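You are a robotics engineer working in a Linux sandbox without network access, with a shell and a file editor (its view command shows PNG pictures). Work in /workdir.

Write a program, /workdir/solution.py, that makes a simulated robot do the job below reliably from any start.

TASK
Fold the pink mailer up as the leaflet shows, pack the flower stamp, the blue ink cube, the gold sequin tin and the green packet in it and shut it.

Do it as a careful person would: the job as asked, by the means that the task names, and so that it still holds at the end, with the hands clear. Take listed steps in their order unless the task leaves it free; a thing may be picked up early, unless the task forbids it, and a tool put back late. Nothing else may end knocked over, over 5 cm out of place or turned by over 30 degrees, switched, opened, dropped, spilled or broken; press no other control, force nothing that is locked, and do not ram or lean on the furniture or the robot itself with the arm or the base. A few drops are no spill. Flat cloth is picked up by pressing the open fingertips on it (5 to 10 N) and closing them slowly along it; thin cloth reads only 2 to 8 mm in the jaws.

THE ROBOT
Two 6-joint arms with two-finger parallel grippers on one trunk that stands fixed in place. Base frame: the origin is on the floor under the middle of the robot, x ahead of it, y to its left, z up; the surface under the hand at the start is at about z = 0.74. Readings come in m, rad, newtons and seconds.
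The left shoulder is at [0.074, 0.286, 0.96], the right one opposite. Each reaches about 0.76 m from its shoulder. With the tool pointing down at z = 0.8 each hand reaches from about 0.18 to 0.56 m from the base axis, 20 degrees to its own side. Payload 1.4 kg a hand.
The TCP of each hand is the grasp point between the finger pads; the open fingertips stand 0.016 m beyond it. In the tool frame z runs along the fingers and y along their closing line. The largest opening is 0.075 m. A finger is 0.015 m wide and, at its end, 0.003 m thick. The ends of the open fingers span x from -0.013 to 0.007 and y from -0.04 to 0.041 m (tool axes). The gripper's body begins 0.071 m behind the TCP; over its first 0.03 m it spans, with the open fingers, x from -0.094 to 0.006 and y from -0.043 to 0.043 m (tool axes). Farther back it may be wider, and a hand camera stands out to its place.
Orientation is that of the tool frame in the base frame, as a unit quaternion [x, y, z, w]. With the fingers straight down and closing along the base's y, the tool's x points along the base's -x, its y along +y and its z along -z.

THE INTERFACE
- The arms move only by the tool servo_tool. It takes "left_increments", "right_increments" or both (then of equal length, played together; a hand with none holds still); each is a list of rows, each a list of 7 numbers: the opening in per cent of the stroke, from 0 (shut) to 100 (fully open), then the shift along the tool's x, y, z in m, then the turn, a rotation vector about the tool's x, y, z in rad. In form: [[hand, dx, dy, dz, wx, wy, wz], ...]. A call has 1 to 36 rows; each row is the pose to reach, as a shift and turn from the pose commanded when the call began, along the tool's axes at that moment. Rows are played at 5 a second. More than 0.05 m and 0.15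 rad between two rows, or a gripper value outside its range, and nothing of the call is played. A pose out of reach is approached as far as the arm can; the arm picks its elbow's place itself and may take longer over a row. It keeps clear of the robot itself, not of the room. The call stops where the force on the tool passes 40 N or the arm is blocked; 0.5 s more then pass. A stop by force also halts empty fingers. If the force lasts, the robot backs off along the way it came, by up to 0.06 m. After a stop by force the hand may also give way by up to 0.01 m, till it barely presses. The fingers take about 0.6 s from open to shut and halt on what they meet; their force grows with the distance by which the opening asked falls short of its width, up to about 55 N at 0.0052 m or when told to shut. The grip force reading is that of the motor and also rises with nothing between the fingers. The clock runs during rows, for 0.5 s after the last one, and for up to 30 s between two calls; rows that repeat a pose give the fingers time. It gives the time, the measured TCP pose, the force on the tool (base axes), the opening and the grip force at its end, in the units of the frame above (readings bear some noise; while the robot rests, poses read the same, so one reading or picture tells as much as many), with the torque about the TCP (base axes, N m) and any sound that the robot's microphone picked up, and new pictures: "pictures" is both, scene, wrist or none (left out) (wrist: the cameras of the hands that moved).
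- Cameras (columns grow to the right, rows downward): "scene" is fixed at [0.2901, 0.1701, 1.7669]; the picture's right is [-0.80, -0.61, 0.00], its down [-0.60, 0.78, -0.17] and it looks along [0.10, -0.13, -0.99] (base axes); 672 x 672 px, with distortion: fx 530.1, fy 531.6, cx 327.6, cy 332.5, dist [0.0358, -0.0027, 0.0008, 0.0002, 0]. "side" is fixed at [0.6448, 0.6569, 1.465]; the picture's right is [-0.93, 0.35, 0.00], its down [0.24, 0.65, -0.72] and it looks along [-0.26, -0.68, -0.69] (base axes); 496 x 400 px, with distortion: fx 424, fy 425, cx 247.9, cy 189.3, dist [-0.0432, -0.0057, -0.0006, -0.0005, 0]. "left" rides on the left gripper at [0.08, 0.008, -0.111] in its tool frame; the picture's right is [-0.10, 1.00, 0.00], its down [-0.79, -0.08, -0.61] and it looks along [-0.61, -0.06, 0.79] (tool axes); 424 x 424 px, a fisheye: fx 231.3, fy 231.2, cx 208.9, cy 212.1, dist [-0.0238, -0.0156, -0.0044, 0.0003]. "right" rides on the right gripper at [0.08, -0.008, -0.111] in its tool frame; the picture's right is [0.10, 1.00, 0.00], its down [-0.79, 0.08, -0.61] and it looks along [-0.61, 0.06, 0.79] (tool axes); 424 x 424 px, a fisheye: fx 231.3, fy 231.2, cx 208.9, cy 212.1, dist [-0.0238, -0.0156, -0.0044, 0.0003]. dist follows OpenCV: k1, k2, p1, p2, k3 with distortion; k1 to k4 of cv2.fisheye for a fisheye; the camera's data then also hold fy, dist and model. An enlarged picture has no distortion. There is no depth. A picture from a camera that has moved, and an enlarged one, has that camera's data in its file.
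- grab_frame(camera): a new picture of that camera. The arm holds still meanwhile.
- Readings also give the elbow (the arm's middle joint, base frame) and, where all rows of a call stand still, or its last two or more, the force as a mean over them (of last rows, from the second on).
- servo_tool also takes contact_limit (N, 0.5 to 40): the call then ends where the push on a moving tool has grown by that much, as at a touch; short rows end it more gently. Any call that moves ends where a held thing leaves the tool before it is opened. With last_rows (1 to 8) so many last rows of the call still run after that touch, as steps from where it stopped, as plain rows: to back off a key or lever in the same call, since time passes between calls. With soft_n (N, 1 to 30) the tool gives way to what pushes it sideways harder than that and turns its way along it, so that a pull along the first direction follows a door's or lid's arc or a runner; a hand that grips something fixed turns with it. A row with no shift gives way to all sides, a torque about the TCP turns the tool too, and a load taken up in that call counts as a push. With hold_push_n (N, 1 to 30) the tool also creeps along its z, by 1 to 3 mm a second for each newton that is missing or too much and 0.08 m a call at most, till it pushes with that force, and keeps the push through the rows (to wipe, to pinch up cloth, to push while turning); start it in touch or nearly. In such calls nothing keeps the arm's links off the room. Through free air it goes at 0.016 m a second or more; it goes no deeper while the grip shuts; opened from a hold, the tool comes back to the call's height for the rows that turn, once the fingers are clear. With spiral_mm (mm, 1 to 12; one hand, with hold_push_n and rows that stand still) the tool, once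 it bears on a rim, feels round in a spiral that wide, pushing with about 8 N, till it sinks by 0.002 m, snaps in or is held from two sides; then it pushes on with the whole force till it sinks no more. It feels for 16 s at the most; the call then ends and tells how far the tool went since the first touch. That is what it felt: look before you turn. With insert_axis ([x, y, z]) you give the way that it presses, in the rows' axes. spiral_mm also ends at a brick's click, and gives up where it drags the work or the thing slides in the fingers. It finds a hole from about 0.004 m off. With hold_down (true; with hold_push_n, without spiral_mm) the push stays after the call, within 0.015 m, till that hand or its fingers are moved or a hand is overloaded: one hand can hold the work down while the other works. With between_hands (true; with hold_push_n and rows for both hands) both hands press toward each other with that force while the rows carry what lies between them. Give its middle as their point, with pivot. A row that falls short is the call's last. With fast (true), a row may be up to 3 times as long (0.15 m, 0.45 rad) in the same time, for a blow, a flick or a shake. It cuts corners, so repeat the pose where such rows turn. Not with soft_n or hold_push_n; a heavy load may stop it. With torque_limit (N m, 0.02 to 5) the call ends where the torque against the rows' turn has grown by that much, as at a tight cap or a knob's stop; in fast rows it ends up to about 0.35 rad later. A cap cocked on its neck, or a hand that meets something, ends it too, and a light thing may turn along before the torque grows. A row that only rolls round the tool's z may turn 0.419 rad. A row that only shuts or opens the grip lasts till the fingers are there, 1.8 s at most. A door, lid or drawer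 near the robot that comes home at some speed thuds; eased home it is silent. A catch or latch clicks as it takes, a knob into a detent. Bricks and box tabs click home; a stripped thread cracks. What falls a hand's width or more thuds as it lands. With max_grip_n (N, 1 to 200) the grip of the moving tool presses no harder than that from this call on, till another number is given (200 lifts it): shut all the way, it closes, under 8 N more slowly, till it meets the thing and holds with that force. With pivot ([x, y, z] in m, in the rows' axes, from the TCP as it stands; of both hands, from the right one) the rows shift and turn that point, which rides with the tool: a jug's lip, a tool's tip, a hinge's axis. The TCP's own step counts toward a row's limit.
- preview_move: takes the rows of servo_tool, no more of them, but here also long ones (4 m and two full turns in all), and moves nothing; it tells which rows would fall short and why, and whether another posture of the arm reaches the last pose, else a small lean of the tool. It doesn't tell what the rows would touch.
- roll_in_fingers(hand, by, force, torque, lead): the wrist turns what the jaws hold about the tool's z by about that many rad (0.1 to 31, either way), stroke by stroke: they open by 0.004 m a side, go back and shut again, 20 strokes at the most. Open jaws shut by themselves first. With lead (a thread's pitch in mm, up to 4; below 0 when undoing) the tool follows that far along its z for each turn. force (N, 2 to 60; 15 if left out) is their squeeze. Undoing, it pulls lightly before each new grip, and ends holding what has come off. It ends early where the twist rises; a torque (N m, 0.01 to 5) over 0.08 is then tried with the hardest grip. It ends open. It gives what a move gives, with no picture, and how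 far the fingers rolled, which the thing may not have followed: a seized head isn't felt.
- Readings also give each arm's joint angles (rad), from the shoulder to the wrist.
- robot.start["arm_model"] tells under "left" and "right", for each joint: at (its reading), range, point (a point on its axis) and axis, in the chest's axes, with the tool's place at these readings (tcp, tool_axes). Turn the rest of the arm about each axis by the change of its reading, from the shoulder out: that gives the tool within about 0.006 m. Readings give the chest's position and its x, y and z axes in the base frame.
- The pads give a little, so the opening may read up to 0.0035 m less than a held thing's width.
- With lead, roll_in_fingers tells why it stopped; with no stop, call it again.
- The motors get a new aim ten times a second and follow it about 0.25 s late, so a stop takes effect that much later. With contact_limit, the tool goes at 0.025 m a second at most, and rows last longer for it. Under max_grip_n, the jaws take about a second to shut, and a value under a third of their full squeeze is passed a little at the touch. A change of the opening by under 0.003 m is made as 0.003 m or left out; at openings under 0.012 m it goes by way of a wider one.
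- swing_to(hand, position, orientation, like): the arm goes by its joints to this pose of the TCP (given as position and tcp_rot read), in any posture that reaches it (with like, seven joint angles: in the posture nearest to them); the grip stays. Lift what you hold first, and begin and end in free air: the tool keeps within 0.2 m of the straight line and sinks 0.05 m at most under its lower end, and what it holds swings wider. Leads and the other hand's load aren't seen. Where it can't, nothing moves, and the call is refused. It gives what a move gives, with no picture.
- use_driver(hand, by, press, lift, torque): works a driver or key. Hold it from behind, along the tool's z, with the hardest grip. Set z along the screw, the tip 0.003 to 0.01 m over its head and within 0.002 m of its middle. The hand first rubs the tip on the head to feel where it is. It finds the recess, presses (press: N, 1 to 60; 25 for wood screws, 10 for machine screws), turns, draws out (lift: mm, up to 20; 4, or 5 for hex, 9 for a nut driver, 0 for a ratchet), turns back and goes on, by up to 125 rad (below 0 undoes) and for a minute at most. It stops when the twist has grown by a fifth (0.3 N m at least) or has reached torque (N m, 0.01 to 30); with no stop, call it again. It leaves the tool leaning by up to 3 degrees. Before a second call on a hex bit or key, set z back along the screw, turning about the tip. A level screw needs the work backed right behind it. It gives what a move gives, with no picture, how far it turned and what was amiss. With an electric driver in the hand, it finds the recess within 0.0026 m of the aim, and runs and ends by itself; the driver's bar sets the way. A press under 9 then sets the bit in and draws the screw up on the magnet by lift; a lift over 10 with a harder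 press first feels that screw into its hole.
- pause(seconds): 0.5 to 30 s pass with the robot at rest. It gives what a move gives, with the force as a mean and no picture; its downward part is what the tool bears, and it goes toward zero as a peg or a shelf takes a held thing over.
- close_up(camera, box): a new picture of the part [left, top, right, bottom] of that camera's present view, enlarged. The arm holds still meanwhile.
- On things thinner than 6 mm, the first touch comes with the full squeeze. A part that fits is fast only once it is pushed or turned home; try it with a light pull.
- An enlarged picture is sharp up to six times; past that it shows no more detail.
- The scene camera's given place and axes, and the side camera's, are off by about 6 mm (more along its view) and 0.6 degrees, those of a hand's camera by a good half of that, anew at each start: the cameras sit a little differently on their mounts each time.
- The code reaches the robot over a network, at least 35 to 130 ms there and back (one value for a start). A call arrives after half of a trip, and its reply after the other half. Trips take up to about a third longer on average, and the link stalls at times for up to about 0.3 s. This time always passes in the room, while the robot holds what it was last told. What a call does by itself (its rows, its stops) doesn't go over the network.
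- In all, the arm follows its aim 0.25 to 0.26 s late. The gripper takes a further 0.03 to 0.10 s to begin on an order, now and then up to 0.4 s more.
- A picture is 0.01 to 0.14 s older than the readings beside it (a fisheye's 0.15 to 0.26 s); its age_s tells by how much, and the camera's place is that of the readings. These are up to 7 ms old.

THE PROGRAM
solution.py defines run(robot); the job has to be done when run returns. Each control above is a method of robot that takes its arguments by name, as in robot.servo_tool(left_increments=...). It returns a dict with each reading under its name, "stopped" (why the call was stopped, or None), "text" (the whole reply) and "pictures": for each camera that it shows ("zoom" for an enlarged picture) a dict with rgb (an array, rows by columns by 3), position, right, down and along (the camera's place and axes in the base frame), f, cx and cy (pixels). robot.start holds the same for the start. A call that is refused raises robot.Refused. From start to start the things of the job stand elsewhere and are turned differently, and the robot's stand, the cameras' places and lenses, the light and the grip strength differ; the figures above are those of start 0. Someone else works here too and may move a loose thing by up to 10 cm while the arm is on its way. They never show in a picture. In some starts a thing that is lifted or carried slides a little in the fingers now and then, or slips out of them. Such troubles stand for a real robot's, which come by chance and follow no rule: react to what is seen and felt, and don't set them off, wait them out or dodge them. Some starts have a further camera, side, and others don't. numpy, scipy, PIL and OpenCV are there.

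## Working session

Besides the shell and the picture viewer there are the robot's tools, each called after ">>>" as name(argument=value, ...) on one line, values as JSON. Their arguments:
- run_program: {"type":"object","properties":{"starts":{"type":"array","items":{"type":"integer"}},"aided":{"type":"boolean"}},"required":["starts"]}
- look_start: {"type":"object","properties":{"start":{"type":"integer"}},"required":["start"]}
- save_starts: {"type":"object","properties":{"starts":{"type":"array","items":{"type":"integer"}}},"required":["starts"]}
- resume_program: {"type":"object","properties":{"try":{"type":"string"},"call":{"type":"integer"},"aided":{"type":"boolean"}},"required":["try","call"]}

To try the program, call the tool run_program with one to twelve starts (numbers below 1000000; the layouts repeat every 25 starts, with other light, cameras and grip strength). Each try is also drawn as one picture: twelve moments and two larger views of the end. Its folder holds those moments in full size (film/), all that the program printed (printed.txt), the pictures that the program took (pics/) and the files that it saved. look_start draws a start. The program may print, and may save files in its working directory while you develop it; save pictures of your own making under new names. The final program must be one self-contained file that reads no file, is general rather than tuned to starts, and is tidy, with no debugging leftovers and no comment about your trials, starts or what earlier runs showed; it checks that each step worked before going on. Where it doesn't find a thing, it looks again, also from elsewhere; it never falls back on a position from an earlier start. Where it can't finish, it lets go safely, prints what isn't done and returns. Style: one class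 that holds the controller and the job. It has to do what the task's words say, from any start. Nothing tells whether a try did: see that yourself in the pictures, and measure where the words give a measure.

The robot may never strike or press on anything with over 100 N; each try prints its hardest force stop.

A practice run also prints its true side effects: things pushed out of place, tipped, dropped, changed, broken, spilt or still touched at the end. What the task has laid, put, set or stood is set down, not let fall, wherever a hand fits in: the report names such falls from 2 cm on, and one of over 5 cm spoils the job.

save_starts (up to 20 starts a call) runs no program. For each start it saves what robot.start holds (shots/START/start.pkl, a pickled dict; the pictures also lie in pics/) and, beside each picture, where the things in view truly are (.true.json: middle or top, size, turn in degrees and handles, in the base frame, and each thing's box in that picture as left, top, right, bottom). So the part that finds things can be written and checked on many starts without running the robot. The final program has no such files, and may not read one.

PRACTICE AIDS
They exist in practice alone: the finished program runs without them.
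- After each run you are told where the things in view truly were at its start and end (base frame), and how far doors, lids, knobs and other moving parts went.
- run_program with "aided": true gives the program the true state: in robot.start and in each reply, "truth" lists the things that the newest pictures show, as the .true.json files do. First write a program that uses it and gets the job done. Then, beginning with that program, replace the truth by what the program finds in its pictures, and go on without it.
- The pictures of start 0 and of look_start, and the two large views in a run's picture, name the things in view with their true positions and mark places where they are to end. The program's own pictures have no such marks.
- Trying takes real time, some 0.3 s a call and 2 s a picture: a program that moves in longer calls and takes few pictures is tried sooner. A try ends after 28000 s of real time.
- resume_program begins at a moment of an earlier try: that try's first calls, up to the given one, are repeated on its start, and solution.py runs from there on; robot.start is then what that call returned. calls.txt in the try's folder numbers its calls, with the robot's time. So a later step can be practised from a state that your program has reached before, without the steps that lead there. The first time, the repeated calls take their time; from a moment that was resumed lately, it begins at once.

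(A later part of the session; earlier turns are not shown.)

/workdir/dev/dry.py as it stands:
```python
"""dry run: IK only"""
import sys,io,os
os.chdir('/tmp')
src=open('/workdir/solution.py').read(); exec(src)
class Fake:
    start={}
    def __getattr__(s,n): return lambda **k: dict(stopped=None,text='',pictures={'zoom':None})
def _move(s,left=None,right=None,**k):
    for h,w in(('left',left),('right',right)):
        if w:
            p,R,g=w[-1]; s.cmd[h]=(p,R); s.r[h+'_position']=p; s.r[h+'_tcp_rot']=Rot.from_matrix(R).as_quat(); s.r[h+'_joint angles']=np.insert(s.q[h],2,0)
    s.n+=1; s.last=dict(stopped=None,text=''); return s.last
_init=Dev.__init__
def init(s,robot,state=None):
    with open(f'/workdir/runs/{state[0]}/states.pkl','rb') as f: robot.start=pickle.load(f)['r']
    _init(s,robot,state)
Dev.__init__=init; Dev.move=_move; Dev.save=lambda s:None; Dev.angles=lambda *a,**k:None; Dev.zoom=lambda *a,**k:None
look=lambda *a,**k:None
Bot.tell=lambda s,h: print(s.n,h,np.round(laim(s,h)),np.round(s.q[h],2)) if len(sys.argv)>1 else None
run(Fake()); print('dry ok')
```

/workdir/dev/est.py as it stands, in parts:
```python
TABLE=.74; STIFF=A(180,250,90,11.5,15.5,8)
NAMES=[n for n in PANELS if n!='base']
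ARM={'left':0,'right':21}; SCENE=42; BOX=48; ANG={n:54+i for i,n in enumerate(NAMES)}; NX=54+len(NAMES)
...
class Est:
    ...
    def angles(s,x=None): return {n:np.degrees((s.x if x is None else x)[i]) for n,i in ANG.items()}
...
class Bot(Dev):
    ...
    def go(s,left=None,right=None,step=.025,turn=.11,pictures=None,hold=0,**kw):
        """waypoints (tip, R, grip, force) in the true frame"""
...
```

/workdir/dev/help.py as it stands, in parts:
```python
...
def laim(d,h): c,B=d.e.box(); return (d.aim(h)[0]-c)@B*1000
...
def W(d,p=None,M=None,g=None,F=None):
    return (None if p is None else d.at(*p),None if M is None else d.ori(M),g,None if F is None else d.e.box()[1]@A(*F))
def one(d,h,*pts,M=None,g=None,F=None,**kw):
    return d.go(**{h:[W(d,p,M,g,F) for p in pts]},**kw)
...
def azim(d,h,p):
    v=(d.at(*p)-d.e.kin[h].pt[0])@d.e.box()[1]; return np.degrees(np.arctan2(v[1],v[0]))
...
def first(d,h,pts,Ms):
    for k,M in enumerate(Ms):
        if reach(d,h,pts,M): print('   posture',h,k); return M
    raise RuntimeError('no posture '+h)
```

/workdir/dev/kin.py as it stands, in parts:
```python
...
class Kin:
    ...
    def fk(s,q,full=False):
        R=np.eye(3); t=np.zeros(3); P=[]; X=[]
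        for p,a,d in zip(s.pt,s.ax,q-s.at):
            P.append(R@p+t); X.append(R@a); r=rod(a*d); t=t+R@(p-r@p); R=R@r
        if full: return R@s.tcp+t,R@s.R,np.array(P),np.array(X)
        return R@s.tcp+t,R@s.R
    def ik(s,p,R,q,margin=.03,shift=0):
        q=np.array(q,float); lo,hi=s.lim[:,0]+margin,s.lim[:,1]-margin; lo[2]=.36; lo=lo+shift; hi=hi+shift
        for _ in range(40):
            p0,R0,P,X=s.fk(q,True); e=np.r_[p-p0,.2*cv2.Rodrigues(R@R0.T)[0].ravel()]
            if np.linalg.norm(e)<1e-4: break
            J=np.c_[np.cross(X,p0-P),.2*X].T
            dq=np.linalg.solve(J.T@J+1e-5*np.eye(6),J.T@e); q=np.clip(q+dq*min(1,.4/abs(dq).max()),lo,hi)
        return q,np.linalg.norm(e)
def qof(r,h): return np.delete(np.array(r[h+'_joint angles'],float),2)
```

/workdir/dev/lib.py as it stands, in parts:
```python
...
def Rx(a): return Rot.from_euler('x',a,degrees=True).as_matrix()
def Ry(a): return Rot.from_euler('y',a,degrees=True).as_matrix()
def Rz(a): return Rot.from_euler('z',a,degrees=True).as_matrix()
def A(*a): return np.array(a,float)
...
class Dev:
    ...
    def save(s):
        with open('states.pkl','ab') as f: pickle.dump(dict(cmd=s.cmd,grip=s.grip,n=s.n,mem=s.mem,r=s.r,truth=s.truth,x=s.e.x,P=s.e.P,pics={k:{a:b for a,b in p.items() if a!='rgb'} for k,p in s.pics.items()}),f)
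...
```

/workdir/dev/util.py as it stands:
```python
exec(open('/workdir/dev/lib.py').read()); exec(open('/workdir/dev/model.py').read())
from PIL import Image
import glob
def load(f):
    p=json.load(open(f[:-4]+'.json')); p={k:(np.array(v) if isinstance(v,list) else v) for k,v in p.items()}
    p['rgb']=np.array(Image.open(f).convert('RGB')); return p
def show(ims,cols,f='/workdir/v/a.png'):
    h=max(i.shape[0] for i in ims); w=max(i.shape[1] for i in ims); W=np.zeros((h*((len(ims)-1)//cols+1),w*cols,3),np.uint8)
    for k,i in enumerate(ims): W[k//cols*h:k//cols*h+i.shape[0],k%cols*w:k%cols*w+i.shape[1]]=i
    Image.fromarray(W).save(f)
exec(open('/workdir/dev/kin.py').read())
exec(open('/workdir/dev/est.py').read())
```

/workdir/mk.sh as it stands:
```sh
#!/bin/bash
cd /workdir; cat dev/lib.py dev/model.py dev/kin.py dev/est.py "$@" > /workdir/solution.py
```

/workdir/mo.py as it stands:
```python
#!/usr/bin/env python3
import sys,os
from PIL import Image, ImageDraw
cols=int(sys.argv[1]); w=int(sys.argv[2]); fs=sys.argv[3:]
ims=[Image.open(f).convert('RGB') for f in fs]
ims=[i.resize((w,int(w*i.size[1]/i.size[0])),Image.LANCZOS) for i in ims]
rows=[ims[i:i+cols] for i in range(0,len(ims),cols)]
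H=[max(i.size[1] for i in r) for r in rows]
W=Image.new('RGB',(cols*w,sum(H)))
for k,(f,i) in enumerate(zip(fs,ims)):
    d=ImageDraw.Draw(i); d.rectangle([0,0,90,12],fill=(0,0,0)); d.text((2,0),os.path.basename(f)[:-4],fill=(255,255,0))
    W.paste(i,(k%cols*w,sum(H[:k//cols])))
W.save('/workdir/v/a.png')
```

```bash
cd /workdir; cat > dev/e15.py <<'E'
def run(robot):
    d=Bot(robot,('026_start12',30)); O='back lid wingL'; h='left'
    d.off[h]=A(.006,.0375,.016); X=195
    ML=first(d,h,[(X,144,-3),(X,90,60)],[Rx(-7)@Ry(-p) for p in range(0,50,4)])
    def arc(a,dn=0): a=np.radians(a); return (X,87.4+53*np.cos(a),53*np.sin(a)-dn)
    one(d,h,(X,145,30),M=ML)
    for k,(f,st) in enumerate(((4,.002),(4,.002),(4,.002))):
        one(d,h,(X,146,10)); one(d,h,(X,144,-3),step=.005,hold=1)
        one(d,h,(X,140.5,-3),F=(0,-f-3,0),hold=1)
        one(d,h,(X,140.5,5),F=(0,-f,0),step=st,pictures='wrist'); d.angles(O)
        one(d,h,arc(15,-2),step=st*1.5,pictures='wrist'); d.angles(O)
        one(d,h,arc(30,-2),step=st*2,pictures='wrist'); d.angles(O)
        if k==2: one(d,h,arc(50),arc(70),F=(0,-2,0),step=st*2,pictures='wrist'); d.angles(O)
        one(d,h,(X,150,35),F=(0,0,0),pictures='wrist'); d.angles(O)
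    d.save()
E
./mk.sh dev/help.py dev/e15.py; python3 dev/dry.py
```

```text
   posture left 4
dry ok
```

>>> resume_program(try="026_start12", call=30, aided=true)

```text
start 12: the program ran to its end; ended at 83 s after 23 calls; force stops 0; side effects: swap box is still touched; picture: runs/028_start12/film.png
truly, at the start (base frame, m): pink mailer middle [0.445, 0.045, 0.741], turned -89.0 degrees; flower stamp middle [0.395, -0.292, 0.757], turned -95.0 degrees; pink mailer inside top [0.449, 0.045, 0.743], turned -89.0 degrees; blue ink cube middle [0.467, -0.305, 0.757], turned -109.0 degrees; gold sequin tin middle [0.54, -0.319, 0.757], turned -101.0 degrees; green packet middle [0.611, -0.332, 0.757], turned -97.0 degrees; pink mailer front wall middle [0.353, 0.043, 0.741], turned to 0.0 degrees (shut 90.0, open 0.0); pink mailer right front ear middle [0.357, -0.08, 0.741], turned to -0.0 degrees (shut 90.0, open 0.0); pink mailer left front ear middle [0.351, 0.165, 0.741], turned to -0.0 degrees (shut 90.0, open 0.0); pink mailer right outer wall middle [0.449, -0.085, 0.741], turned to 0.0 degrees (shut 90.0, open 0.0); pink mailer left outer wall middle [0.442, 0.175, 0.741], turned to 0.0 degrees (shut 90.0, open 0.0); swap goods board middle [0.503, -0.312, 0.744], turned -101.0 degrees; pink mailer right inner wall middle [0.45, -0.154, 0.741], turned to 0.0 degrees (shut 90.0, open 0.0); pink mailer right wall top middle [0.449, -0.12, 0.741], turned to 0.0 degrees (shut 90.0, open 0.0); pink mailer left wall top middle [0.441, 0.21, 0.741], turned to 0.0 degrees (shut 90.0, open 0.0); pink mailer left inner wall middle [0.441, 0.244, 0.741], turned to 0.0 degrees (shut 90.0, open 0.0)
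truly, at the end (base frame, m): pink mailer middle [0.397, 0.116, 0.741], turned -85.0 degrees; flower stamp middle [0.395, -0.292, 0.757], turned -95.0 degrees; pink mailer inside top [0.401, 0.116, 0.743], turned -85.0 degrees; blue ink cube middle [0.467, -0.305, 0.757], turned -109.0 degrees; gold sequin tin middle [0.54, -0.319, 0.757], turned -101.0 degrees; green packet middle [0.611, -0.332, 0.757], turned -97.0 degrees; pink mailer left lid wing middle [0.572, 0.243, 0.742], turned to 0.7 degrees (shut 90.0, open 0.0); pink mailer front wall middle [0.305, 0.108, 0.742], turned to 0.0 degrees (shut 90.0, open 0.0); pink mailer right outer wall middle [0.409, -0.014, 0.741], turned to 0.0 degrees (shut 90.0, open 0.0); pink mailer left back ear middle [0.477, 0.246, 0.746], turned to 10.0 degrees (shut 90.0, open 0.0); pink mailer right front ear middle [0.317, -0.014, 0.742], turned to 0.0 degrees (shut 90.0, open 0.0); pink mailer back wall middle [0.49, 0.124, 0.742], turned to 0.0 degrees (shut 90.0, open 0.0); pink mailer right wall top middle [0.412, -0.048, 0.742], turned to 0.1 degrees (shut 90.0, open 0.0); pink mailer lid middle [0.581, 0.132, 0.742], turned to -0.0 degrees (shut 90.0, open 0.0); pink mailer right back ear middle [0.499, 0.002, 0.742], turned to 0.1 degrees (shut 90.0, open 0.0); pink mailer tuck flap middle [0.668, 0.14, 0.742], turned to -0.0 degrees (shut 90.0, open 0.0)
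truly, parts that move: pink mailer front wall turns from 90 (shut) to 0 (open) degrees: 0 at the start, 0 to 0 on the way, 0 at the end; pink mailer right front ear turns from 90 (shut) to 0 (open) degrees: -0 at the start, -0 to -0 on the way, 0 at the end; pink mailer left front ear turns from 90 (shut) to 0 (open) degrees: -0 at the start, -0 to -0 on the way, -0 at the end; pink mailer right outer wall turns from 90 (shut) to 0 (open) degrees: 0 at the start, 0 to 0 on the way, 0 at the end; pink mailer left outer wall turns from 90 (shut) to 0 (open) degrees: 0 at the start, 0 to 0 on the way, 0 at the end; pink mailer right inner wall turns from 90 (shut) to 0 (open) degrees: 0 at the start, 0 to 0 on the way, 0 at the end; pink mailer right wall top turns from 90 (shut) to 0 (open) degrees: 0 at the start, 0 to 0.1 on the way, 0.1 at the end; pink mailer left wall top turns from 90 (shut) to 0 (open) degrees: 0 at the start, 0 to 0.1 on the way, 0.1 at the end
, 0.117, 0.741] 6.0 0
#36 t=60.7 l tip=[196.5 134.9  10.4] err=[ 1.5 -3.7 -5.3] rot=0.8 F=[ 0.2  3.2 -0.4] gap=75.0
   ang: back=1.9 lid=0.5 wingL=5.3 | [0.396, 0.117, 0.741] 6.0 0
#37 t=62.1 l tip=[195.  132.6  24.5] err=[ 0.  -0.7 -4. ] rot=0.7 F=[-0.1  5.5 -1. ] gap=75.0
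   ang: back=4.1 lid=1.7 wingL=13.7 | [0.396, 0.116, 0.741] 6.0 0
#38 t=62.9 l tip=[192.9 151.1  30. ] err=[-2.1  1.1 -5. ] rot=0.8 F=[ 3.1 -0.3 -0.8] gap=75.0
   ang: back=0.0 lid=-0.1 wingL=0.1 | [0.396, 0.116, 0.741] 6.0 0
#39 t=63.9 l tip=[192.9 147.2   6.8] err=[-2.1  1.2 -3.2] rot=0.4 F=[ 0.4 -0.7  1.3] gap=75.0
#40 t=65.2 l tip=[192.8 145.6  -1.6] err=[-2.2  1.6  1.4] rot=0.5 F=[0.3 0.2 7.5] gap=75.0
#41 t=66.4 l tip=[193.8 133.1  -1.2] err=[-1.2 -7.4  1.8] rot=0.6 F=[-3.8  6.3  5.9] gap=75.0
#42 t=68.0 l tip=[194.5 135.1   0.8] err=[-0.5 -5.4 -4.2] rot=0.9 F=[ 1.   2.2 -0. ] gap=75.0
   ang: back=0.0 lid=-0.1 wingL=0.2 | [0.396, 0.116, 0.741] 6.0 0
#43 t=69.4 l tip=[194.1 133.9  11. ] err=[-0.9 -4.7 -4.7] rot=0.8 F=[ 0.2  3.2 -1.1] gap=75.0
   ang: back=1.9 lid=0.4 wingL=5.6 | [0.396, 0.116, 0.741] 6.0 0
#44 t=70.8 l tip=[193.2 132.5  23.6] err=[-1.7 -0.8 -4.9] rot=0.4 F=[-0.3  4.5 -0.3] gap=75.0
   ang: back=3.9 lid=1.4 wingL=13.2 | [0.396, 0.116, 0.741] 6.0 0
#45 t=71.5 l tip=[192.7 149.7  29.3] err=[-2.3 -0.3 -5.7] rot=0.4 F=[-2.3  0.6 -0.1] gap=75.0
   ang: back=0.0 lid=-0.0 wingL=0.3 | [0.396, 0.116, 0.741] 6.0 0
#46 t=72.5 l tip=[194.4 147.    7.3] err=[-0.6  1.  -2.7] rot=0.4 F=[-0.3  0.5  0.4] gap=75.0
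#47 t=73.9 l tip=[193.4 145.1  -1.4] err=[-1.6  1.1  1.6] rot=0.7 F=[-0.1  0.1  7.1] gap=75.0
#48 t=75.1 l tip=[195.9 130.7  -0.7] err=[ 0.9 -9.8  2.3] rot=0.8 F=[-1.7  6.4  4.1] gap=75.0
#49 t=76.6 l tip=[196.3 133.1   1. ] err=[ 1.3 -7.4 -4. ] rot=0.9 F=[-1.6  2.1 -1.4] gap=75.0
   ang: back=0.0 lid=-0.0 wingL=1.1 | [0.397, 0.116, 0.741] 5.0 0
#50 t=78.0 l tip=[195.9 132.5  10.3] err=[ 0.9 -6.1 -5.5] rot=1.2 F=[ 1.8  2.1 -0.3] gap=75.0
   ang: back=2.0 lid=0.5 wingL=4.9 | [0.397, 0.116, 0.741] 5.0 0
#51 t=79.4 l tip=[194.6 130.7  24.9] err=[-0.4 -2.6 -3.6] rot=0.5 F=[-1.7  3.8 -0.9] gap=75.0
   ang: back=4.5 lid=1.9 wingL=12.9 | [0.397, 0.116, 0.741] 5.0 0
#52 t=82.0 l tip=[195.8  96.5  46.3] err=[ 0.8 -9.1 -3.5] rot=1.9 F=[-1.6  0.6 -0.4] gap=75.0
   ang: back=0.0 lid=-0.0 wingL=0.7 | [0.397, 0.116, 0.741] 5.0 0
#53 t=83.0 l tip=[192.1 148.9  29.7] err=[-2.9 -1.1 -5.3] rot=0.4 F=[-0.3  0.  -0.2] gap=75.0
   ang: back=0.0 lid=-0.0 wingL=0.7 | [0.397, 0.116, 0.741] 5.0 0
```

```bash
cd /workdir; cat >> dev/help.py <<'E'
def hold(d,h,H,N=20,p0=8,g=100,M=None,z=3):
    d.off[h]=A(.006,0,.016)
    if M is None: M=first(d,h,[(*H,0),(*H,40)],[Rz(azim(d,h,(*H,0)))@Ry(-p) for p in range(p0,50,4)])
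    d.go(**{h:[W(d,(*H,z+30),M,g),W(d,(*H,z+8))]})
    d.go(**{h:[W(d,(*H,z-1)),W(d,F=(0,0,-N))]},step=.005)
def unhold(d,h,up=35):
    p=laim(d,h); d.go(**{h:[W(d,F=(0,0,0)),W(d,(p[0],p[1],p[2]+up))]})
E
cat > dev/e16.py <<'E'
def run(robot):
    d=Bot(robot,('026_start12',30)); O='back lid wingL'; h='left'
    d.off[h]=A(.006,.0375,.016); X=192; N=9
    ML=first(d,h,[(X,144,-3),(X,90,60)],[Rx(-7)@Ry(-p) for p in range(0,50,4)])
    def arc(a,dn=0): r=np.radians(a); return W(d,(X,87.4+53*np.cos(r)+1.5*np.sin(r),1.5-1.5*np.cos(r)+53*np.sin(r)-dn),F=(0,-N*np.cos(r),-N*np.sin(r)))
    one(d,h,(X,145,30),M=ML); unhold(d,'right'); hold(d,'right',(95,-50))
    one(d,h,(X,146,10)); one(d,h,(X,144,-3),step=.005,hold=1)
    one(d,h,(X,140.5,-3),F=(0,-N,0),hold=1)
    for a in(8,15,25,35,45,55,65):
        d.go(left=[arc(a,-3)],step=.003,pictures='wrist'); d.angles(O)
    d.go(left=[W(d,F=(0,0,0)),W(d,(X,150,60))],pictures='wrist'); d.angles(O)
    d.save()
E
./mk.sh dev/help.py dev/e16.py; python3 dev/dry.py
```

```text
   posture left 4
   posture right 5
dry ok
```

>>> resume_program(try="026_start12", call=30, aided=true)

```text
start 12: the program ran to its end; ended at 75 s after 15 calls; force stops 0; side effects: swap box back is still touched; picture: runs/029_start12/film.png
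truly, at the start (base frame, m): pink mailer middle [0.445, 0.045, 0.741], turned -89.0 degrees; flower stamp middle [0.395, -0.292, 0.757], turned -95.0 degrees; pink mailer inside top [0.449, 0.045, 0.743], turned -89.0 degrees; blue ink cube middle [0.467, -0.305, 0.757], turned -109.0 degrees; gold sequin tin middle [0.54, -0.319, 0.757], turned -101.0 degrees; green packet middle [0.611, -0.332, 0.757], turned -97.0 degrees; pink mailer front wall middle [0.353, 0.043, 0.741], turned to 0.0 degrees (shut 90.0, open 0.0); pink mailer right front ear middle [0.357, -0.08, 0.741], turned to -0.0 degrees (shut 90.0, open 0.0); pink mailer left front ear middle [0.351, 0.165, 0.741], turned to -0.0 degrees (shut 90.0, open 0.0); pink mailer right outer wall middle [0.449, -0.085, 0.741], turned to 0.0 degrees (shut 90.0, open 0.0); pink mailer left outer wall middle [0.442, 0.175, 0.741], turned to 0.0 degrees (shut 90.0, open 0.0); swap goods board middle [0.503, -0.312, 0.744], turned -101.0 degrees; pink mailer right inner wall middle [0.45, -0.154, 0.741], turned to 0.0 degrees (shut 90.0, open 0.0); pink mailer right wall top middle [0.449, -0.12, 0.741], turned to 0.0 degrees (shut 90.0, open 0.0); pink mailer left wall top middle [0.441, 0.21, 0.741], turned to 0.0 degrees (shut 90.0, open 0.0); pink mailer left inner wall middle [0.441, 0.244, 0.741], turned to 0.0 degrees (shut 90.0, open 0.0)
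truly, at the end (base frame, m): pink mailer middle [0.396, 0.117, 0.742], turned -84.0 degrees; flower stamp middle [0.395, -0.292, 0.757], turned -95.0 degrees; pink mailer inside top [0.4, 0.118, 0.743], turned -84.0 degrees; blue ink cube middle [0.467, -0.305, 0.757], turned -109.0 degrees; gold sequin tin middle [0.54, -0.319, 0.757], turned -101.0 degrees; green packet middle [0.611, -0.332, 0.757], turned -97.0 degrees; pink mailer back wall middle [0.489, 0.127, 0.741], turned to 0.0 degrees (shut 90.0, open 0.0); pink mailer left lid wing middle [0.57, 0.245, 0.749], turned to 19.7 degrees (shut 90.0, open 0.0); pink mailer right back ear middle [0.5, 0.005, 0.742], turned to 0.1 degrees (shut 90.0, open 0.0); pink mailer lid middle [0.58, 0.136, 0.742], turned to 0.1 degrees (shut 90.0, open 0.0); pink mailer right lid wing middle [0.592, 0.026, 0.742], turned to 0.2 degrees (shut 90.0, open 0.0); pink mailer left back ear middle [0.475, 0.248, 0.746], turned to 10.0 degrees (shut 90.0, open 0.0); pink mailer right outer wall middle [0.41, -0.012, 0.742], turned to 0.0 degrees (shut 90.0, open 0.0); pink mailer right wall top middle [0.413, -0.047, 0.742], turned to 0.1 degrees (shut 90.0, open 0.0); pink mailer tuck flap middle [0.667, 0.145, 0.742], turned to -0.0 degrees (shut 90.0, open 0.0); pink mailer right inner wall middle [0.416, -0.081, 0.742], turned to 0.1 degrees (shut 90.0, open 0.0)
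truly, parts that move: pink mailer front wall turns from 90 (shut) to 0 (open) degrees: 0 at the start, 0 to 0 on the way, 0 at the end; pink mailer right front ear turns from 90 (shut) to 0 (open) degrees: -0 at the start, -0 to -0 on the way, 0 at the end; pink mailer left front ear turns from 90 (shut) to 0 (open) degrees: -0 at the start, -0 to -0 on the way, -0 at the end; pink mailer right outer wall turns from 90 (shut) to 0 (open) degrees: 0 at the start, 0 to 0 on the way, 0 at the end; pink mailer left outer wall turns from 90 (shut) to 0 (open) degrees: 0 at the start, 0 to 0 on the way, 0 at the end; pink mailer right inner wall turns from 90 (shut) to 0 (open) degrees: 0 at the start, 0 to 0.1 on the way, 0.1 at the end; pink mailer right wall top turns from 90 (shut) to 0 (open) degrees: 0 at the start, 0 to 0.1 on the way, 0.1 at the end; pink mailer left wall top turns from 90 (shut) to 0 (open) degrees: 0 at the start, 0 to 0.1 on the way, 0.1 at the end
   posture left 4
#31 t=54.3 l tip=[190.9 146.3  27.9] err=[-1.1  1.3 -2.1] rot=0.3 F=[-1.6  0.8  0.1] gap=75.0
#32 t=56.5 r tip=[-14.9 -41.   31.6] err=[ 0.1 -1.  -4.4] rot=0.3 F=[-2.3 -2.   0.1] gap=74.5
   posture right 5
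#33 t=58.3 r tip=[ 95.8 -47.1  11. ] err=[ 0.8  2.9 -0. ] rot=0.5 F=[-2.2 -1.7 -0.2] gap=74.5
#34 t=60.3 r tip=[ 86.7 -54.8 -12.9] err=[ -8.3  -4.8 -14.9] rot=1.4 F=[-2.2  0.5 32.4] gap=74.5
#35 t=61.1 l tip=[192.2 146.1   7.5] err=[ 0.2  0.1 -2.5] rot=0.1 F=[ 1.  -0.5  0.5] gap=75.0
#36 t=62.5 l tip=[191.9 144.7  -1.4] err=[-0.1  0.7  1.6] rot=0.4 F=[0.1 0.4 7.9] gap=75.0
#37 t=63.9 l tip=[193.6 133.1  -0.7] err=[ 1.6 -7.4  2.4] rot=0.7 F=[-0.3  8.6  3. ] gap=75.0
#38 t=65.4 l tip=[194.1 132.9   5.2] err=[ 2.1 -7.2 -5.2] rot=0.8 F=[-0.6  8.6  0.1] gap=75.0
   ang: back=0.0 lid=0.2 wingL=5.2 | [0.396, 0.117, 0.742] 6.0 0
#39 t=66.6 l tip=[193.5 132.2  12.1] err=[ 1.5 -6.8 -4.6] rot=0.7 F=[-0.5  7.8 -0.4] gap=75.0
   ang: back=0.0 lid=0.4 wingL=13.0 | [0.396, 0.117, 0.742] 6.0 0
#40 t=68.0 l tip=[193.5 131.1  17.6] err=[ 1.5 -5.  -8. ] rot=0.8 F=[ 3.1  7.5 -0.8] gap=75.0
   ang: back=0.0 lid=0.5 wingL=18.0 | [0.396, 0.117, 0.742] 6.0 0
#41 t=69.4 l tip=[193.4 128.9  23.2] err=[  1.4  -2.8 -10.5] rot=1.0 F=[3.7 6.5 1.2] gap=75.0
   ang: back=0.0 lid=0.4 wingL=25.1 | [0.396, 0.117, 0.742] 6.0 0
#42 t=70.8 l tip=[193.1 124.7  30.1] err=[  1.1  -1.2 -10.8] rot=0.7 F=[-0.3  7.5  2.6] gap=75.0
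   ang: back=0.0 lid=0.1 wingL=34.8 | [0.396, 0.117, 0.742] 6.0 0
#43 t=72.1 l tip=[192.8 121.   35.2] err=[  0.8   1.9 -11.9] rot=1.3 F=[1.4 6.1 2.3] gap=75.0
   ang: back=0.0 lid=0.1 wingL=41.5 | [0.396, 0.117, 0.742] 6.0 0
#44 t=73.5 l tip=[192.8 117.4  39.2] err=[  0.9   6.3 -12.7] rot=1.9 F=[1.3 6.3 4.4] gap=75.0
   ang: back=0.0 lid=0.1 wingL=47.7 | [0.396, 0.117, 0.742] 6.0 0
#45 t=75.1 l tip=[189.4 150.4  54.6] err=[-2.6  0.4 -5.4] rot=0.3 F=[ 2.1 -0.1 -0.2] gap=75.0
   ang: back=0.0 lid=0.1 wingL=19.7 | [0.396, 0.117, 0.742] 6.0 0
```

```bash
cd /workdir; cat > /tmp/stiff.py <<'E'
exec(open('/workdir/dev/util.py').read())
D=[];T=[]
for f in sorted(glob.glob('/workdir/runs/02[2-9]*/states.pkl')):
    S=[]
    with open(f,'rb') as fh:
        while True:
            try: S.append(pickle.load(fh))
            except EOFError: break
    if not S: continue
    e=Est(S[0]['mem']['start']); last={}
    for t in S:
        for h in ARM:
            q=qof(t['r'],h); F=np.array(t['r'][h+'_contact_force']); M=np.array(t['r'][h+'_torque']); K=e.kin[h]
            if h in last and np.allclose(last[h],q,atol=2e-3): continue
            last[h]=q
            qc,er=K.ik(*t['cmd'][h],q,margin=0); p,R,P,X=K.fk(q,True)
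            if er<1e-3: D.append(qc-q); T.append(-(np.cross(X,p-P)@F+X@M))
D=np.array(D);T=np.array(T)
for j in range(6):
    k=np.polyfit(D[:,j],T[:,j],1); k2=np.polyfit(T[:,j],D[:,j],1); print(j,k.round(2),1/k2[0],np.std(T[:,j]-np.polyval(k,D[:,j])).round(3),np.abs(T[:,j]).max().round(2))
E
python3 /tmp/stiff.py
```

```text
0 [255.9    0.37] 354.6378357157888 0.663 4.74
1 [274.33   1.2 ] 350.89004913586604 1.751 17.47
2 [77.01  0.99] 411.5650380389097 1.807 9.5
3 [13.6  -0.16] 27.770702299745885 0.324 1.98
4 [13.42  0.02] 14.730458644299148 0.135 1.55
5 [9.87 0.01] 11.51263452846289 0.055 0.52
```

```bash
cd /workdir; cat > /tmp/stiff.py <<'E'
exec(open('/workdir/dev/util.py').read())
for f,h,ns in(('026','right',(20,21,22,23,29)),('029','right',(32,33,34,44)),('029','left',(35,36,37,38,44))):
    S={}
    with open(glob.glob(f'/workdir/runs/{f}*/states.pkl')[0],'rb') as fh:
        while True:
            try: t=pickle.load(fh); S[t['n']]=t
            except EOFError: break
    e=Est(t['mem']['start']); K=e.kin[h]
    for n in ns:
        t=S[n]; q=qof(t['r'],h); F=np.array(t['r'][h+'_contact_force']); M=np.array(t['r'][h+'_torque'])
        qc,er=K.ik(*t['cmd'][h],q,margin=0); p,R,P,X=K.fk(q,True); tau=-(np.cross(X,p-P)@F+X@M)
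        print(f,n,h,'dq',((qc-q)*1000).round(1),'tau',tau.round(2),'q-aim',((q-t['mem']['q'][h])*1000).round(1))
E
python3 /tmp/stiff.py
```

```text
026 20 right dq [ -1.2   0.1 -11.6  11.3   0.7  -0.6] tau [ 0.3   0.65  0.61  0.33 -0.06  0.01] q-aim [  1.2  -0.2  11.9 -11.4  -0.7   0.6]
026 21 right dq [ -0.2  -1.3   8.3 -11.1   0.9   0.4] tau [ 0.24  2.92  1.22 -0.31  0.08 -0.  ] q-aim [ 0.2  1.3 -8.3 11.1 -0.9 -0.4]
026 22 right dq [ 2.8 41.8  6.  18.4  8.1 -1.3] tau [ 0.37 14.21  7.4   0.2   0.11  0.03] q-aim [ -2.8  -3.7  46.7 -27.9  -5.9  -0.4]
026 23 right dq [ 2.8 41.8  5.  18.4  8.1 -1.3] tau [ 0.04 14.42  7.46  0.17  0.19 -0.02] q-aim [ -2.8  -3.7  47.7 -27.9  -5.9  -0.4]
026 29 right dq [ 2.8 41.8  5.  18.4  8.1 -1.3] tau [ 0.09 14.48  7.43  0.12  0.06  0.04] q-aim [ -2.8  -3.7  47.7 -27.9  -5.9  -0.4]
029 32 right dq [ 2.7 -8.7 -0.6  3.9  2.8  0.2] tau [-0.06 -0.44 -0.83 -0.71  0.05 -0.03] q-aim [-2.7  8.5  0.9 -4.1 -2.8 -0.2]
029 33 right dq [ -2.5 -23.   47.6 -32.6  -2.2  -1.7] tau [ 0.06 -0.68 -0.93 -0.7  -0.04  0.02] q-aim [  2.5  22.9 -47.6  32.6   2.2   1.7]
029 34 right dq [ -1.5  34.3  35.3 151.2   5.4  -1.8] tau [-0.94 17.47  9.5   1.98  0.4  -0.1 ] q-aim [  1.5  10.   35.7 -17.8  -2.8   1.7]
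029 44 right dq [ -1.5  34.3  35.3 151.2   2.4  -7.8] tau [-0.49 17.18  9.23  1.82  0.18 -0.1 ] q-aim [  1.5  10.   35.7 -17.8   0.2   7.7]
029 35 left dq [-0.1 -5.8  1.4  5.2 -1.3  1.2] tau [-0.15  0.46  0.48  0.28  0.06 -0.03] q-aim [ 0.1  5.7 -1.3 -5.2  1.3 -1.2]
029 36 left dq [-1.3  1.8  4.  -6.2 -8.2  1.8] tau [ 0.21  3.82  2.01  0.13 -0.27  0.08] q-aim [ 1.3 -1.8 -4.   6.2  8.2 -1.8]
029 37 left dq [  11.8    1.2   -4.4  -31.6 -111.    44.1] tau [ 4.32  1.01  0.05 -0.48 -1.55  0.46] q-aim [13.5 -2.7 -2.4 -8.2  6.3 14.7]
029 38 left dq [  10.4   -6.6  -10.2   -8.  -113.4   45.4] tau [ 4.28 -0.44 -0.78 -0.61 -1.53  0.48] q-aim [ 14.6   7.6   7.3 -29.    8.   13.8]
029 44 left dq [ 11.6   2.9  -7.6  36.7 -86.5  40.2] tau [ 3.32  2.2   1.16  0.09 -1.25  0.41] q-aim [ -0.9  12.6  29.1 -41.5  31.9  -8.4]
```

```bash
cd /workdir; sed -i 's/STIFF=A(180,250,90,11.5,15.5,8)/STIFF=A(180,280,110,11.5,14,9)/' dev/est.py; cat > dev/e17.py <<'E'
def run(robot):
    d=Bot(robot,('029_start12',45)); O='back lid tuck wingL bearL'; h='left'
    d.off[h]=A(.006,0,.016)
    ML=Rx(-48)@Ry(-10)
    def arc(a,r,y,dn=5): a=np.radians(a); return (61.5+r*np.cos(a)+dn*np.sin(a),y,1.5+r*np.sin(a)-dn*np.cos(a))
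    one(d,h,(190,175,40),M=ML,g=0); unhold(d,'right'); hold(d,'right',(-22,-45))
    one(d,h,(190,160,8),(190,120,8),step=.01,pictures='wrist'); d.angles(O)
    for a,r,y in((15,128,100),(30,125,85),(50,120,75),(70,110,70),(88,100,70)):
        one(d,h,arc(a,r,y),step=.012,pictures='both' if a==88 else 'wrist'); d.angles(O)
    one(d,h,arc(60,115,75),arc(35,125,80),step=.02,pictures='both'); d.angles(O)
    d.save()
E
./mk.sh dev/help.py dev/e17.py; python3 dev/dry.py v
```

```text
46 left [190. 175.  40.] [-0.27  1.3   0.71  1.06  0.77 -0.04]
47 right [ 95. -50.  37.] [ 0.71  1.09  0.94  0.62  1.55 -0.05]
   posture right 0
48 right [-22. -45.  11.] [ 0.85  1.12  0.94  0.94  1.55 -0.05]
49 right [-22. -45.   2.] [ 0.85  1.14  0.95  0.92  1.55 -0.05]
50 left [190. 120.   8.] [-0.17  1.27  0.92  0.77  0.78  0.12]
51 left [186. 100.  30.] [-0.13  1.18  1.    0.73  0.79  0.17]
52 left [172.  85.  60.] [-0.1   1.05  1.15  0.69  0.8   0.22]
53 left [142.  75.  90.] [-0.08  0.87  1.36  0.63  0.8   0.25]
54 left [104.  70. 103.] [-0.07  0.7   1.61  0.54  0.81  0.26]
55 left [ 70.  70. 101.] [-0.07  0.6   1.8   0.45  0.81  0.27]
56 left [167.  80.  69.] [-0.09  1.    1.19  0.67  0.8   0.23]
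dry ok
```

>>> resume_program(try="029_start12", call=45, aided=true)

```text
start 12: the program ran to its end; ended at 94 s after 11 calls; force stops 0; side effects: swap box is still touched; picture: runs/030_start12/film.png
truly, at the start (base frame, m): pink mailer middle [0.445, 0.045, 0.741], turned -89.0 degrees; flower stamp middle [0.395, -0.292, 0.757], turned -95.0 degrees; pink mailer inside top [0.449, 0.045, 0.743], turned -89.0 degrees; blue ink cube middle [0.467, -0.305, 0.757], turned -109.0 degrees; gold sequin tin middle [0.54, -0.319, 0.757], turned -101.0 degrees; green packet middle [0.611, -0.332, 0.757], turned -97.0 degrees; pink mailer front wall middle [0.353, 0.043, 0.741], turned to 0.0 degrees (shut 90.0, open 0.0); pink mailer right front ear middle [0.357, -0.08, 0.741], turned to -0.0 degrees (shut 90.0, open 0.0); pink mailer left front ear middle [0.351, 0.165, 0.741], turned to -0.0 degrees (shut 90.0, open 0.0); pink mailer right outer wall middle [0.449, -0.085, 0.741], turned to 0.0 degrees (shut 90.0, open 0.0); pink mailer left outer wall middle [0.442, 0.175, 0.741], turned to 0.0 degrees (shut 90.0, open 0.0); swap goods board middle [0.503, -0.312, 0.744], turned -101.0 degrees; pink mailer right inner wall middle [0.45, -0.154, 0.741], turned to 0.0 degrees (shut 90.0, open 0.0); pink mailer right wall top middle [0.449, -0.12, 0.741], turned to 0.0 degrees (shut 90.0, open 0.0); pink mailer left wall top middle [0.441, 0.21, 0.741], turned to 0.0 degrees (shut 90.0, open 0.0); pink mailer left inner wall middle [0.441, 0.244, 0.741], turned to 0.0 degrees (shut 90.0, open 0.0)
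truly, at the end (base frame, m): pink mailer middle [0.397, 0.117, 0.741], turned -84.0 degrees; flower stamp middle [0.395, -0.292, 0.757], turned -95.0 degrees; pink mailer inside top [0.401, 0.118, 0.743], turned -84.0 degrees; blue ink cube middle [0.467, -0.305, 0.757], turned -109.0 degrees; gold sequin tin middle [0.54, -0.319, 0.757], turned -101.0 degrees; green packet middle [0.611, -0.332, 0.757], turned -97.0 degrees; pink mailer left lid wing middle [0.571, 0.24, 0.757], turned to 40.2 degrees (shut 90.0, open 0.0); pink mailer front wall middle [0.304, 0.108, 0.742], turned to 0.0 degrees (shut 90.0, open 0.0); pink mailer right outer wall middle [0.41, -0.012, 0.742], turned to 0.0 degrees (shut 90.0, open 0.0); pink mailer right front ear middle [0.318, -0.014, 0.742], turned to 0.0 degrees (shut 90.0, open 0.0); pink mailer left back ear middle [0.476, 0.248, 0.746], turned to 10.0 degrees (shut 90.0, open 0.0); pink mailer lid middle [0.58, 0.136, 0.742], turned to -0.1 degrees (shut 90.0, open 0.0); pink mailer back wall middle [0.489, 0.127, 0.742], turned to 0.1 degrees (shut 90.0, open 0.0); pink mailer right wall top middle [0.413, -0.047, 0.742], turned to 0.1 degrees (shut 90.0, open 0.0); pink mailer right back ear middle [0.5, 0.005, 0.742], turned to 0.1 degrees (shut 90.0, open 0.0); pink mailer right inner wall middle [0.417, -0.081, 0.742], turned to 0.1 degrees (shut 90.0, open 0.0)
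truly, parts that move: pink mailer front wall turns from 90 (shut) to 0 (open) degrees: 0 at the start, 0 to 0 on the way, 0 at the end; pink mailer right front ear turns from 90 (shut) to 0 (open) degrees: -0 at the start, -0 to -0 on the way, 0 at the end; pink mailer left front ear turns from 90 (shut) to 0 (open) degrees: -0 at the start, -0 to -0 on the way, -0 at the end; pink mailer right outer wall turns from 90 (shut) to 0 (open) degrees: 0 at the start, 0 to 0 on the way, 0 at the end; pink mailer left outer wall turns from 90 (shut) to 0 (open) degrees: 0 at the start, 0 to 0 on the way, 0 at the end; pink mailer right inner wall turns from 90 (shut) to 0 (open) degrees: 0 at the start, 0 to 0.1 on the way, 0.1 at the end; pink mailer right wall top turns from 90 (shut) to 0 (open) degrees: 0 at the start, 0 to 0.1 on the way, 0.1 at the end; pink mailer left wall top turns from 90 (shut) to 0 (open) degrees: 0 at the start, 0 to 0.1 on the way, 0.1 at the end
#46 t=77.1 l tip=[189.7 174.8  37.1] err=[-0.3 -0.1 -2.9] rot=0.3 F=[-2.8 -0.6  0.2] gap=0.0
#47 t=79.1 r tip=[ 94.5 -49.2  34.6] err=[-0.5  0.8 -2.4] rot=0.2 F=[ 2.4  1.8 -0.5] gap=74.5
   posture right 0
#48 t=81.0 r tip=[-19.4 -45.2   9.2] err=[ 2.6 -0.2 -1.8] rot=0.1 F=[-2.1 -2.  -0.4] gap=74.5
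#49 t=83.0 r tip=[-25.1 -48.3  -5.6] err=[-3.1 -3.3 -7.6] rot=0.6 F=[ 1.7  2.1 29.4] gap=74.5
#50 t=85.3 l tip=[190.4 121.1   3.2] err=[ 0.4  1.1 -4.8] rot=0.5 F=[ 2.6  1.8 -0.2] gap=0.0
   ang: back=0.0 lid=-0.0 tuck=-0.0* bearL=10.0 wingL=25.0 | [0.397, 0.117, 0.741] 6.0 0
#51 t=86.5 l tip=[188.  102.6  22. ] err=[ 1.6  2.6 -7.8] rot=1.2 F=[2.5 3.4 0.3] gap=0.0
   ang: back=0.3 lid=0.5 tuck=0.0 bearL=10.0 wingL=53.1 | [0.397, 0.117, 0.741] 6.0 0
#52 t=87.9 l tip=[176.5  94.1  47.5] err=[  4.2   9.1 -12.2] rot=3.3 F=[ 0.5  3.1 -1. ] gap=0.0
   ang: back=9.4 lid=5.3 tuck=0.0 bearL=10.0 wingL=70.3 | [0.397, 0.117, 0.741] 6.0 0
#53 t=89.2 l tip=[141.2  76.9  83.2] err=[-1.2  1.9 -7. ] rot=1.1 F=[ 2.8  1.2 -0.3] gap=0.0
   ang: back=0.1 lid=-0.1 tuck=0.0* bearL=10.0 wingL=40.2 | [0.397, 0.117, 0.741] 6.0 0
#54 t=90.6 l tip=[103.5  72.2  97. ] err=[-0.3  2.2 -6.1] rot=0.8 F=[0.3 1.1 0.5] gap=0.0
   ang: back=0.1 lid=-0.1* tuck=0.0* bearL=10.0 wingL=40.2 | [0.397, 0.117, 0.741] 6.0 0
#55 t=91.8 l tip=[70.  71.3 97.2] err=[ 0.   1.3 -4. ] rot=0.7 F=[ 0.3  0.4 -0.2] gap=0.0
   ang: back=0.1 lid=-0.1* tuck=0.0* bearL=10.0 wingL=40.2 | [0.397, 0.117, 0.741] 6.0 0
#56 t=93.6 l tip=[166.5  78.7  65.5] err=[-0.3 -1.3 -3.6] rot=0.5 F=[-2.9 -0.3  1.5] gap=0.0
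   ang: back=0.1 lid=-0.1 tuck=0.0* bearL=10.0 wingL=40.2 | [0.397, 0.117, 0.741] 6.0 0
```

```bash
cd /workdir; cat > dev/e17.py <<'E'
def run(robot):
    d=Bot(robot,('030_start12',49)); O='back lid tuck wingL bearL'; h='left'
    ML=Rx(-52)@Ry(-10)
    def arc(a,r,y,dn=5): a=np.radians(a); return (61.5+r*np.cos(a)+dn*np.sin(a),y,1.5+r*np.sin(a)-dn*np.cos(a))
    one(d,h,(190,160,8),(190,120,5),(190,88,5),M=ML,step=.01,pictures='wrist'); d.angles(O)
    one(d,h,(190,65,9),step=.006,pictures='wrist'); d.angles(O)
    for a,r,y in((15,128,55),(30,125,50),(50,120,50),(70,110,55),(88,100,60)):
        one(d,h,arc(a,r,y),step=.012,pictures='both' if a==88 else 'wrist'); d.angles(O)
    one(d,h,arc(60,115,60),arc(30,125,60),step=.02,pictures='both'); d.angles(O)
    d.save()
E
./mk.sh dev/help.py dev/e17.py; python3 dev/dry.py
```

```text
dry ok
```

>>> resume_program(try="030_start12", call=49, aided=true)

```text
start 12: the program ran to its end; ended at 96 s after 8 calls; force stops 0; side effects: swap box is still touched; swap box left dust is still touched; picture: runs/031_start12/film.png
truly, at the start (base frame, m): pink mailer middle [0.445, 0.045, 0.741], turned -89.0 degrees; flower stamp middle [0.395, -0.292, 0.757], turned -95.0 degrees; pink mailer inside top [0.449, 0.045, 0.743], turned -89.0 degrees; blue ink cube middle [0.467, -0.305, 0.757], turned -109.0 degrees; gold sequin tin middle [0.54, -0.319, 0.757], turned -101.0 degrees; green packet middle [0.611, -0.332, 0.757], turned -97.0 degrees; pink mailer front wall middle [0.353, 0.043, 0.741], turned to 0.0 degrees (shut 90.0, open 0.0); pink mailer right front ear middle [0.357, -0.08, 0.741], turned to -0.0 degrees (shut 90.0, open 0.0); pink mailer left front ear middle [0.351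, 0.165, 0.741], turned to -0.0 degrees (shut 90.0, open 0.0); pink mailer right outer wall middle [0.449, -0.085, 0.741], turned to 0.0 degrees (shut 90.0, open 0.0); pink mailer left outer wall middle [0.442, 0.175, 0.741], turned to 0.0 degrees (shut 90.0, open 0.0); swap goods board middle [0.503, -0.312, 0.744], turned -101.0 degrees; pink mailer right inner wall middle [0.45, -0.154, 0.741], turned to 0.0 degrees (shut 90.0, open 0.0); pink mailer right wall top middle [0.449, -0.12, 0.741], turned to 0.0 degrees (shut 90.0, open 0.0); pink mailer left wall top middle [0.441, 0.21, 0.741], turned to 0.0 degrees (shut 90.0, open 0.0); pink mailer left inner wall middle [0.441, 0.244, 0.741], turned to 0.0 degrees (shut 90.0, open 0.0)
truly, at the end (base frame, m): pink mailer middle [0.399, 0.111, 0.741], turned -88.0 degrees; flower stamp middle [0.395, -0.292, 0.757], turned -95.0 degrees; pink mailer inside top [0.403, 0.111, 0.743], turned -88.0 degrees; blue ink cube middle [0.467, -0.305, 0.757], turned -109.0 degrees; gold sequin tin middle [0.54, -0.319, 0.757], turned -101.0 degrees; green packet middle [0.611, -0.332, 0.757], turned -97.0 degrees; pink mailer left lid wing middle [0.537, 0.219, 0.836], turned to 45.1 degrees (shut 90.0, open 0.0); pink mailer front wall middle [0.306, 0.108, 0.742], turned to 0.0 degrees (shut 90.0, open 0.0); pink mailer right outer wall middle [0.403, -0.019, 0.742], turned to 0.0 degrees (shut 90.0, open 0.0); pink mailer lid middle [0.551, 0.116, 0.824], turned to 6.1 degrees (shut 90.0, open 0.0); pink mailer left back ear middle [0.477, 0.236, 0.764], turned to 10.0 degrees (shut 90.0, open 0.0); pink mailer right front ear middle [0.311, -0.014, 0.742], turned to 0.0 degrees (shut 90.0, open 0.0); pink mailer back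 wall middle [0.485, 0.114, 0.762], turned to 39.2 degrees (shut 90.0, open 0.0); pink mailer right wall top middle [0.404, -0.053, 0.742], turned to 0.1 degrees (shut 90.0, open 0.0); pink mailer tuck flap middle [0.613, 0.118, 0.886], turned to 0.0 degrees (shut 90.0, open 0.0); pink mailer right back ear middle [0.487, -0.008, 0.761], turned to 0.1 degrees (shut 90.0, open 0.0)
truly, parts that move: pink mailer front wall turns from 90 (shut) to 0 (open) degrees: 0 at the start, 0 to 0 on the way, 0 at the end; pink mailer right front ear turns from 90 (shut) to 0 (open) degrees: -0 at the start, -0 to -0 on the way, 0 at the end; pink mailer left front ear turns from 90 (shut) to 0 (open) degrees: -0 at the start, -0 to -0 on the way, -0 at the end; pink mailer right outer wall turns from 90 (shut) to 0 (open) degrees: 0 at the start, 0 to 0 on the way, 0 at the end; pink mailer left outer wall turns from 90 (shut) to 0 (open) degrees: 0 at the start, 0 to 0 on the way, 0 at the end; pink mailer right inner wall turns from 90 (shut) to 0 (open) degrees: 0 at the start, 0 to 0.1 on the way, 0.1 at the end; pink mailer right wall top turns from 90 (shut) to 0 (open) degrees: 0 at the start, 0 to 0.1 on the way, 0.1 at the end; pink mailer left wall top turns from 90 (shut) to 0 (open) degrees: 0 at the start, 0 to 0 on the way, 0 at the end
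#50 t=86.2 l tip=[191.8  93.4   0.7] err=[ 1.9  5.4 -4.3] rot=0.8 F=[3.3 6.4 2.1] gap=0.0
   ang: back=-0.0 lid=-0.0 tuck=-0.0 bearL=10.0 wingL=48.5 | [0.397, 0.117, 0.741] 6.0 0
#51 t=87.6 l tip=[192.7  77.4   0.2] err=[ 2.7 12.5 -8.8] rot=2.3 F=[0.6 9.1 1.6] gap=0.0
   ang: back=0.9 lid=0.1 tuck=0.0 bearL=10.0 wingL=57.5 | [0.398, 0.116, 0.741] 5.0 0
#52 t=88.6 l tip=[195.5  68.9  15.2] err=[  9.   13.9 -14.6] rot=4.6 F=[ 4.3  5.9 -1.6] gap=0.0
   ang: back=6.7 lid=1.1 tuck=0.0 bearL=10.0 wingL=60.2 | [0.4, 0.114, 0.741] 3.0 0
#53 t=89.8 l tip=[186.5  65.4  44.4] err=[ 14.3  15.4 -15.3] rot=6.3 F=[ 5.8  7.  -2.7] gap=0.0
   ang: back=18.1 lid=6.5 tuck=0.0 bearL=10.0 wingL=61.8 | [0.4, 0.112, 0.741] 2.0 0
#54 t=91.2 l tip=[164.   65.4  76.9] err=[ 21.6  15.4 -13.3] rot=7.3 F=[6.8 7.  0.2] gap=0.0
   ang: back=36.5 lid=7.3 tuck=0.0 bearL=10.0 wingL=60.4 | [0.4, 0.112, 0.741] 2.0 0
#55 t=92.5 l tip=[126.4  66.5  95.6] err=[22.6 11.5 -7.5] rot=7.1 F=[5.8 9.  4. ] gap=0.0
   ang: back=57.4 lid=8.0 tuck=0.0 bearL=10.0 wingL=54.2 | [0.4, 0.111, 0.741] 2.0 0
#56 t=93.7 l tip=[97.2 67.3 97.2] err=[27.2  7.3 -4. ] rot=8.0 F=[8.9 5.6 3.3] gap=0.0
   ang: back=71.1 lid=11.6 tuck=0.0 bearL=10.0 wingL=43.4 | [0.399, 0.111, 0.741] 2.0 0
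#57 t=95.7 l tip=[179.1  59.7  61.8] err=[ 6.9 -0.3  2.2] rot=1.5 F=[0.3 2.3 4.5] gap=0.0
   ang: back=39.2 lid=6.1 tuck=0.0 bearL=10.0 wingL=45.1 | [0.399, 0.111, 0.741] 2.0 0
```

```bash
cd /workdir; grep -v "^  *posture" runs/020_start12/printed.txt | cut -c1-120 | head -50; ls runs/031_start12/pics | grep png | tr '\n' ' '; P=runs/031_start12/pics; python3 mo.py 3 420 $(ls $P/*left.png | sed -n '1p;2p;4p;6p;7p') $(ls $P/*scene.png | tail -1)
```

```text
#24 t=44.8 l tip=[-94.3 176.3  70.4] err=[-2.3  1.3  0.4] rot=0.6 F=[ 1.8  0.9 -0.1] gap=75.0
#24 t=44.8 r tip=[ 16.9 -41.5   2.7] err=[-3.1 -1.5  3.7] rot=0.7 F=[ 0.6 -0.8  3.9] gap=0.0
#25 t=46.3 l tip=[-93.8 176.   70.7] err=[-1.8  1.   0.7] rot=0.4 F=[ 0.5 -0.3  0.7] gap=0.0
#26 t=48.1 l tip=[-93.1 161.9  13.8] err=[-1.1  1.9  1.8] rot=0.3 F=[-0.1 -0.4  0.6] gap=0.0
#27 t=51.1 l tip=[-93.3  99.6  42.8] err=[-1.3  3.3 -0.7] rot=0.9 F=[-0.4  1.4  1.5] gap=0.0
   ang: front=0.3 fearL=80.8 fearR=30.9 | [0.444, 0.044, 0.741] 1.0 0
#28 t=52.7 l tip=[-91.7 152.1  25.9] err=[0.3 2.1 0.9] rot=0.4 F=[-0.2  0.4  0.6] gap=0.0
   ang: front=0.3 fearL=38.2 fearR=30.9 | [0.444, 0.044, 0.741] 1.0 0
#29 t=55.2 l tip=[-92.9  83.8  41.5] err=[-0.8  2.   0. ] rot=0.6 F=[-0.4  0.9  0.5] gap=0.0
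   ang: front=-0.0 fearL=103.1 fearR=30.9 | [0.444, 0.044, 0.741] 1.0 0
#30 t=58.0 l tip=[-94.1 146.   25.4] err=[-2.1  1.   0.4] rot=0.4 F=[ 0.4 -0.4  0.2] gap=0.0
   ang: front=0.0 fearL=51.7 fearR=30.9 | [0.444, 0.044, 0.741] 1.0 0
#31 t=60.8 l tip=[-93.6  69.7  34.6] err=[-1.5  0.8 -0.1] rot=0.8 F=[-1.4  1.2  1.1] gap=0.0
   ang: front=0.0 fearL=125.9 fearR=30.9 | [0.444, 0.044, 0.741] 1.0 0
#32 t=64.0 l tip=[-93.8 144.3  23.9] err=[-1.8 -0.7 -1.1] rot=0.5 F=[-0.1 -0.2  0.2] gap=0.0
   ang: front=0.0 fearL=64.3 fearR=30.9 | [0.444, 0.044, 0.741] 1.0 0
#33 t=67.2 l tip=[-94.8  60.5  25. ] err=[-2.7  1.4  1.2] rot=0.5 F=[ 0.7  1.8 -0. ] gap=0.0
   ang: front=0.0 fearL=146.4 fearR=30.9 | [0.444, 0.044, 0.741] 1.0 0
#34 t=70.8 l tip=[-92.8 145.9  26.2] err=[-0.8  0.9  1.2] rot=0.2 F=[-0.5  0.1 -0.3] gap=0.0
   ang: front=0.0 fearL=75.0 fearR=30.9 | [0.444, 0.044, 0.741] 1.0 0
#35 t=74.3 l tip=[-93.8  54.1  12.6] err=[-1.8  0.4  2.4] rot=0.5 F=[0.2 0.4 1.2] gap=0.0
   ang: front=0.0 fearL=168.0 fearR=30.9 | [0.444, 0.044, 0.741] 1.0 0
#36 t=78.3 l tip=[-93.2 145.   25.1] err=[-1.2  0.   0.1] rot=0.2 F=[-0.  -0.9 -0.5] gap=0.0
   ang: front=0.0 fearL=87.8 fearR=30.9 | [0.444, 0.044, 0.741] 1.0 0
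   ang: front=0.0 fearL=87.8 fearR=30.9 | [0.444, 0.044, 0.741] 1.0 0
#39 t=102.6 l tip=[-93.5  54.5  11.7] err=[-1.4  0.7  1.4] rot=0.5 F=[0.  0.  1.1] gap=0.0
   ang: front=0.0 fearL=169.6 fearR=30.9 | [0.444, 0.044, 0.741] 1.0 0
#41 t=127.1 l tip=[-92.5 146.   24.8] err=[-0.5  1.  -0.2] rot=0.5 F=[-0.8 -0.2  0.6] gap=0.0
   ang: front=0.0 fearL=102.6 fearR=30.9 | [0.444, 0.044, 0.741] 1.0 0
070_left.png 072_left.png 073_left.png 074_left.png 075_left.png 076_left.png 078_left.png 078_scene.png 079_left.png 079_scene.png 
```

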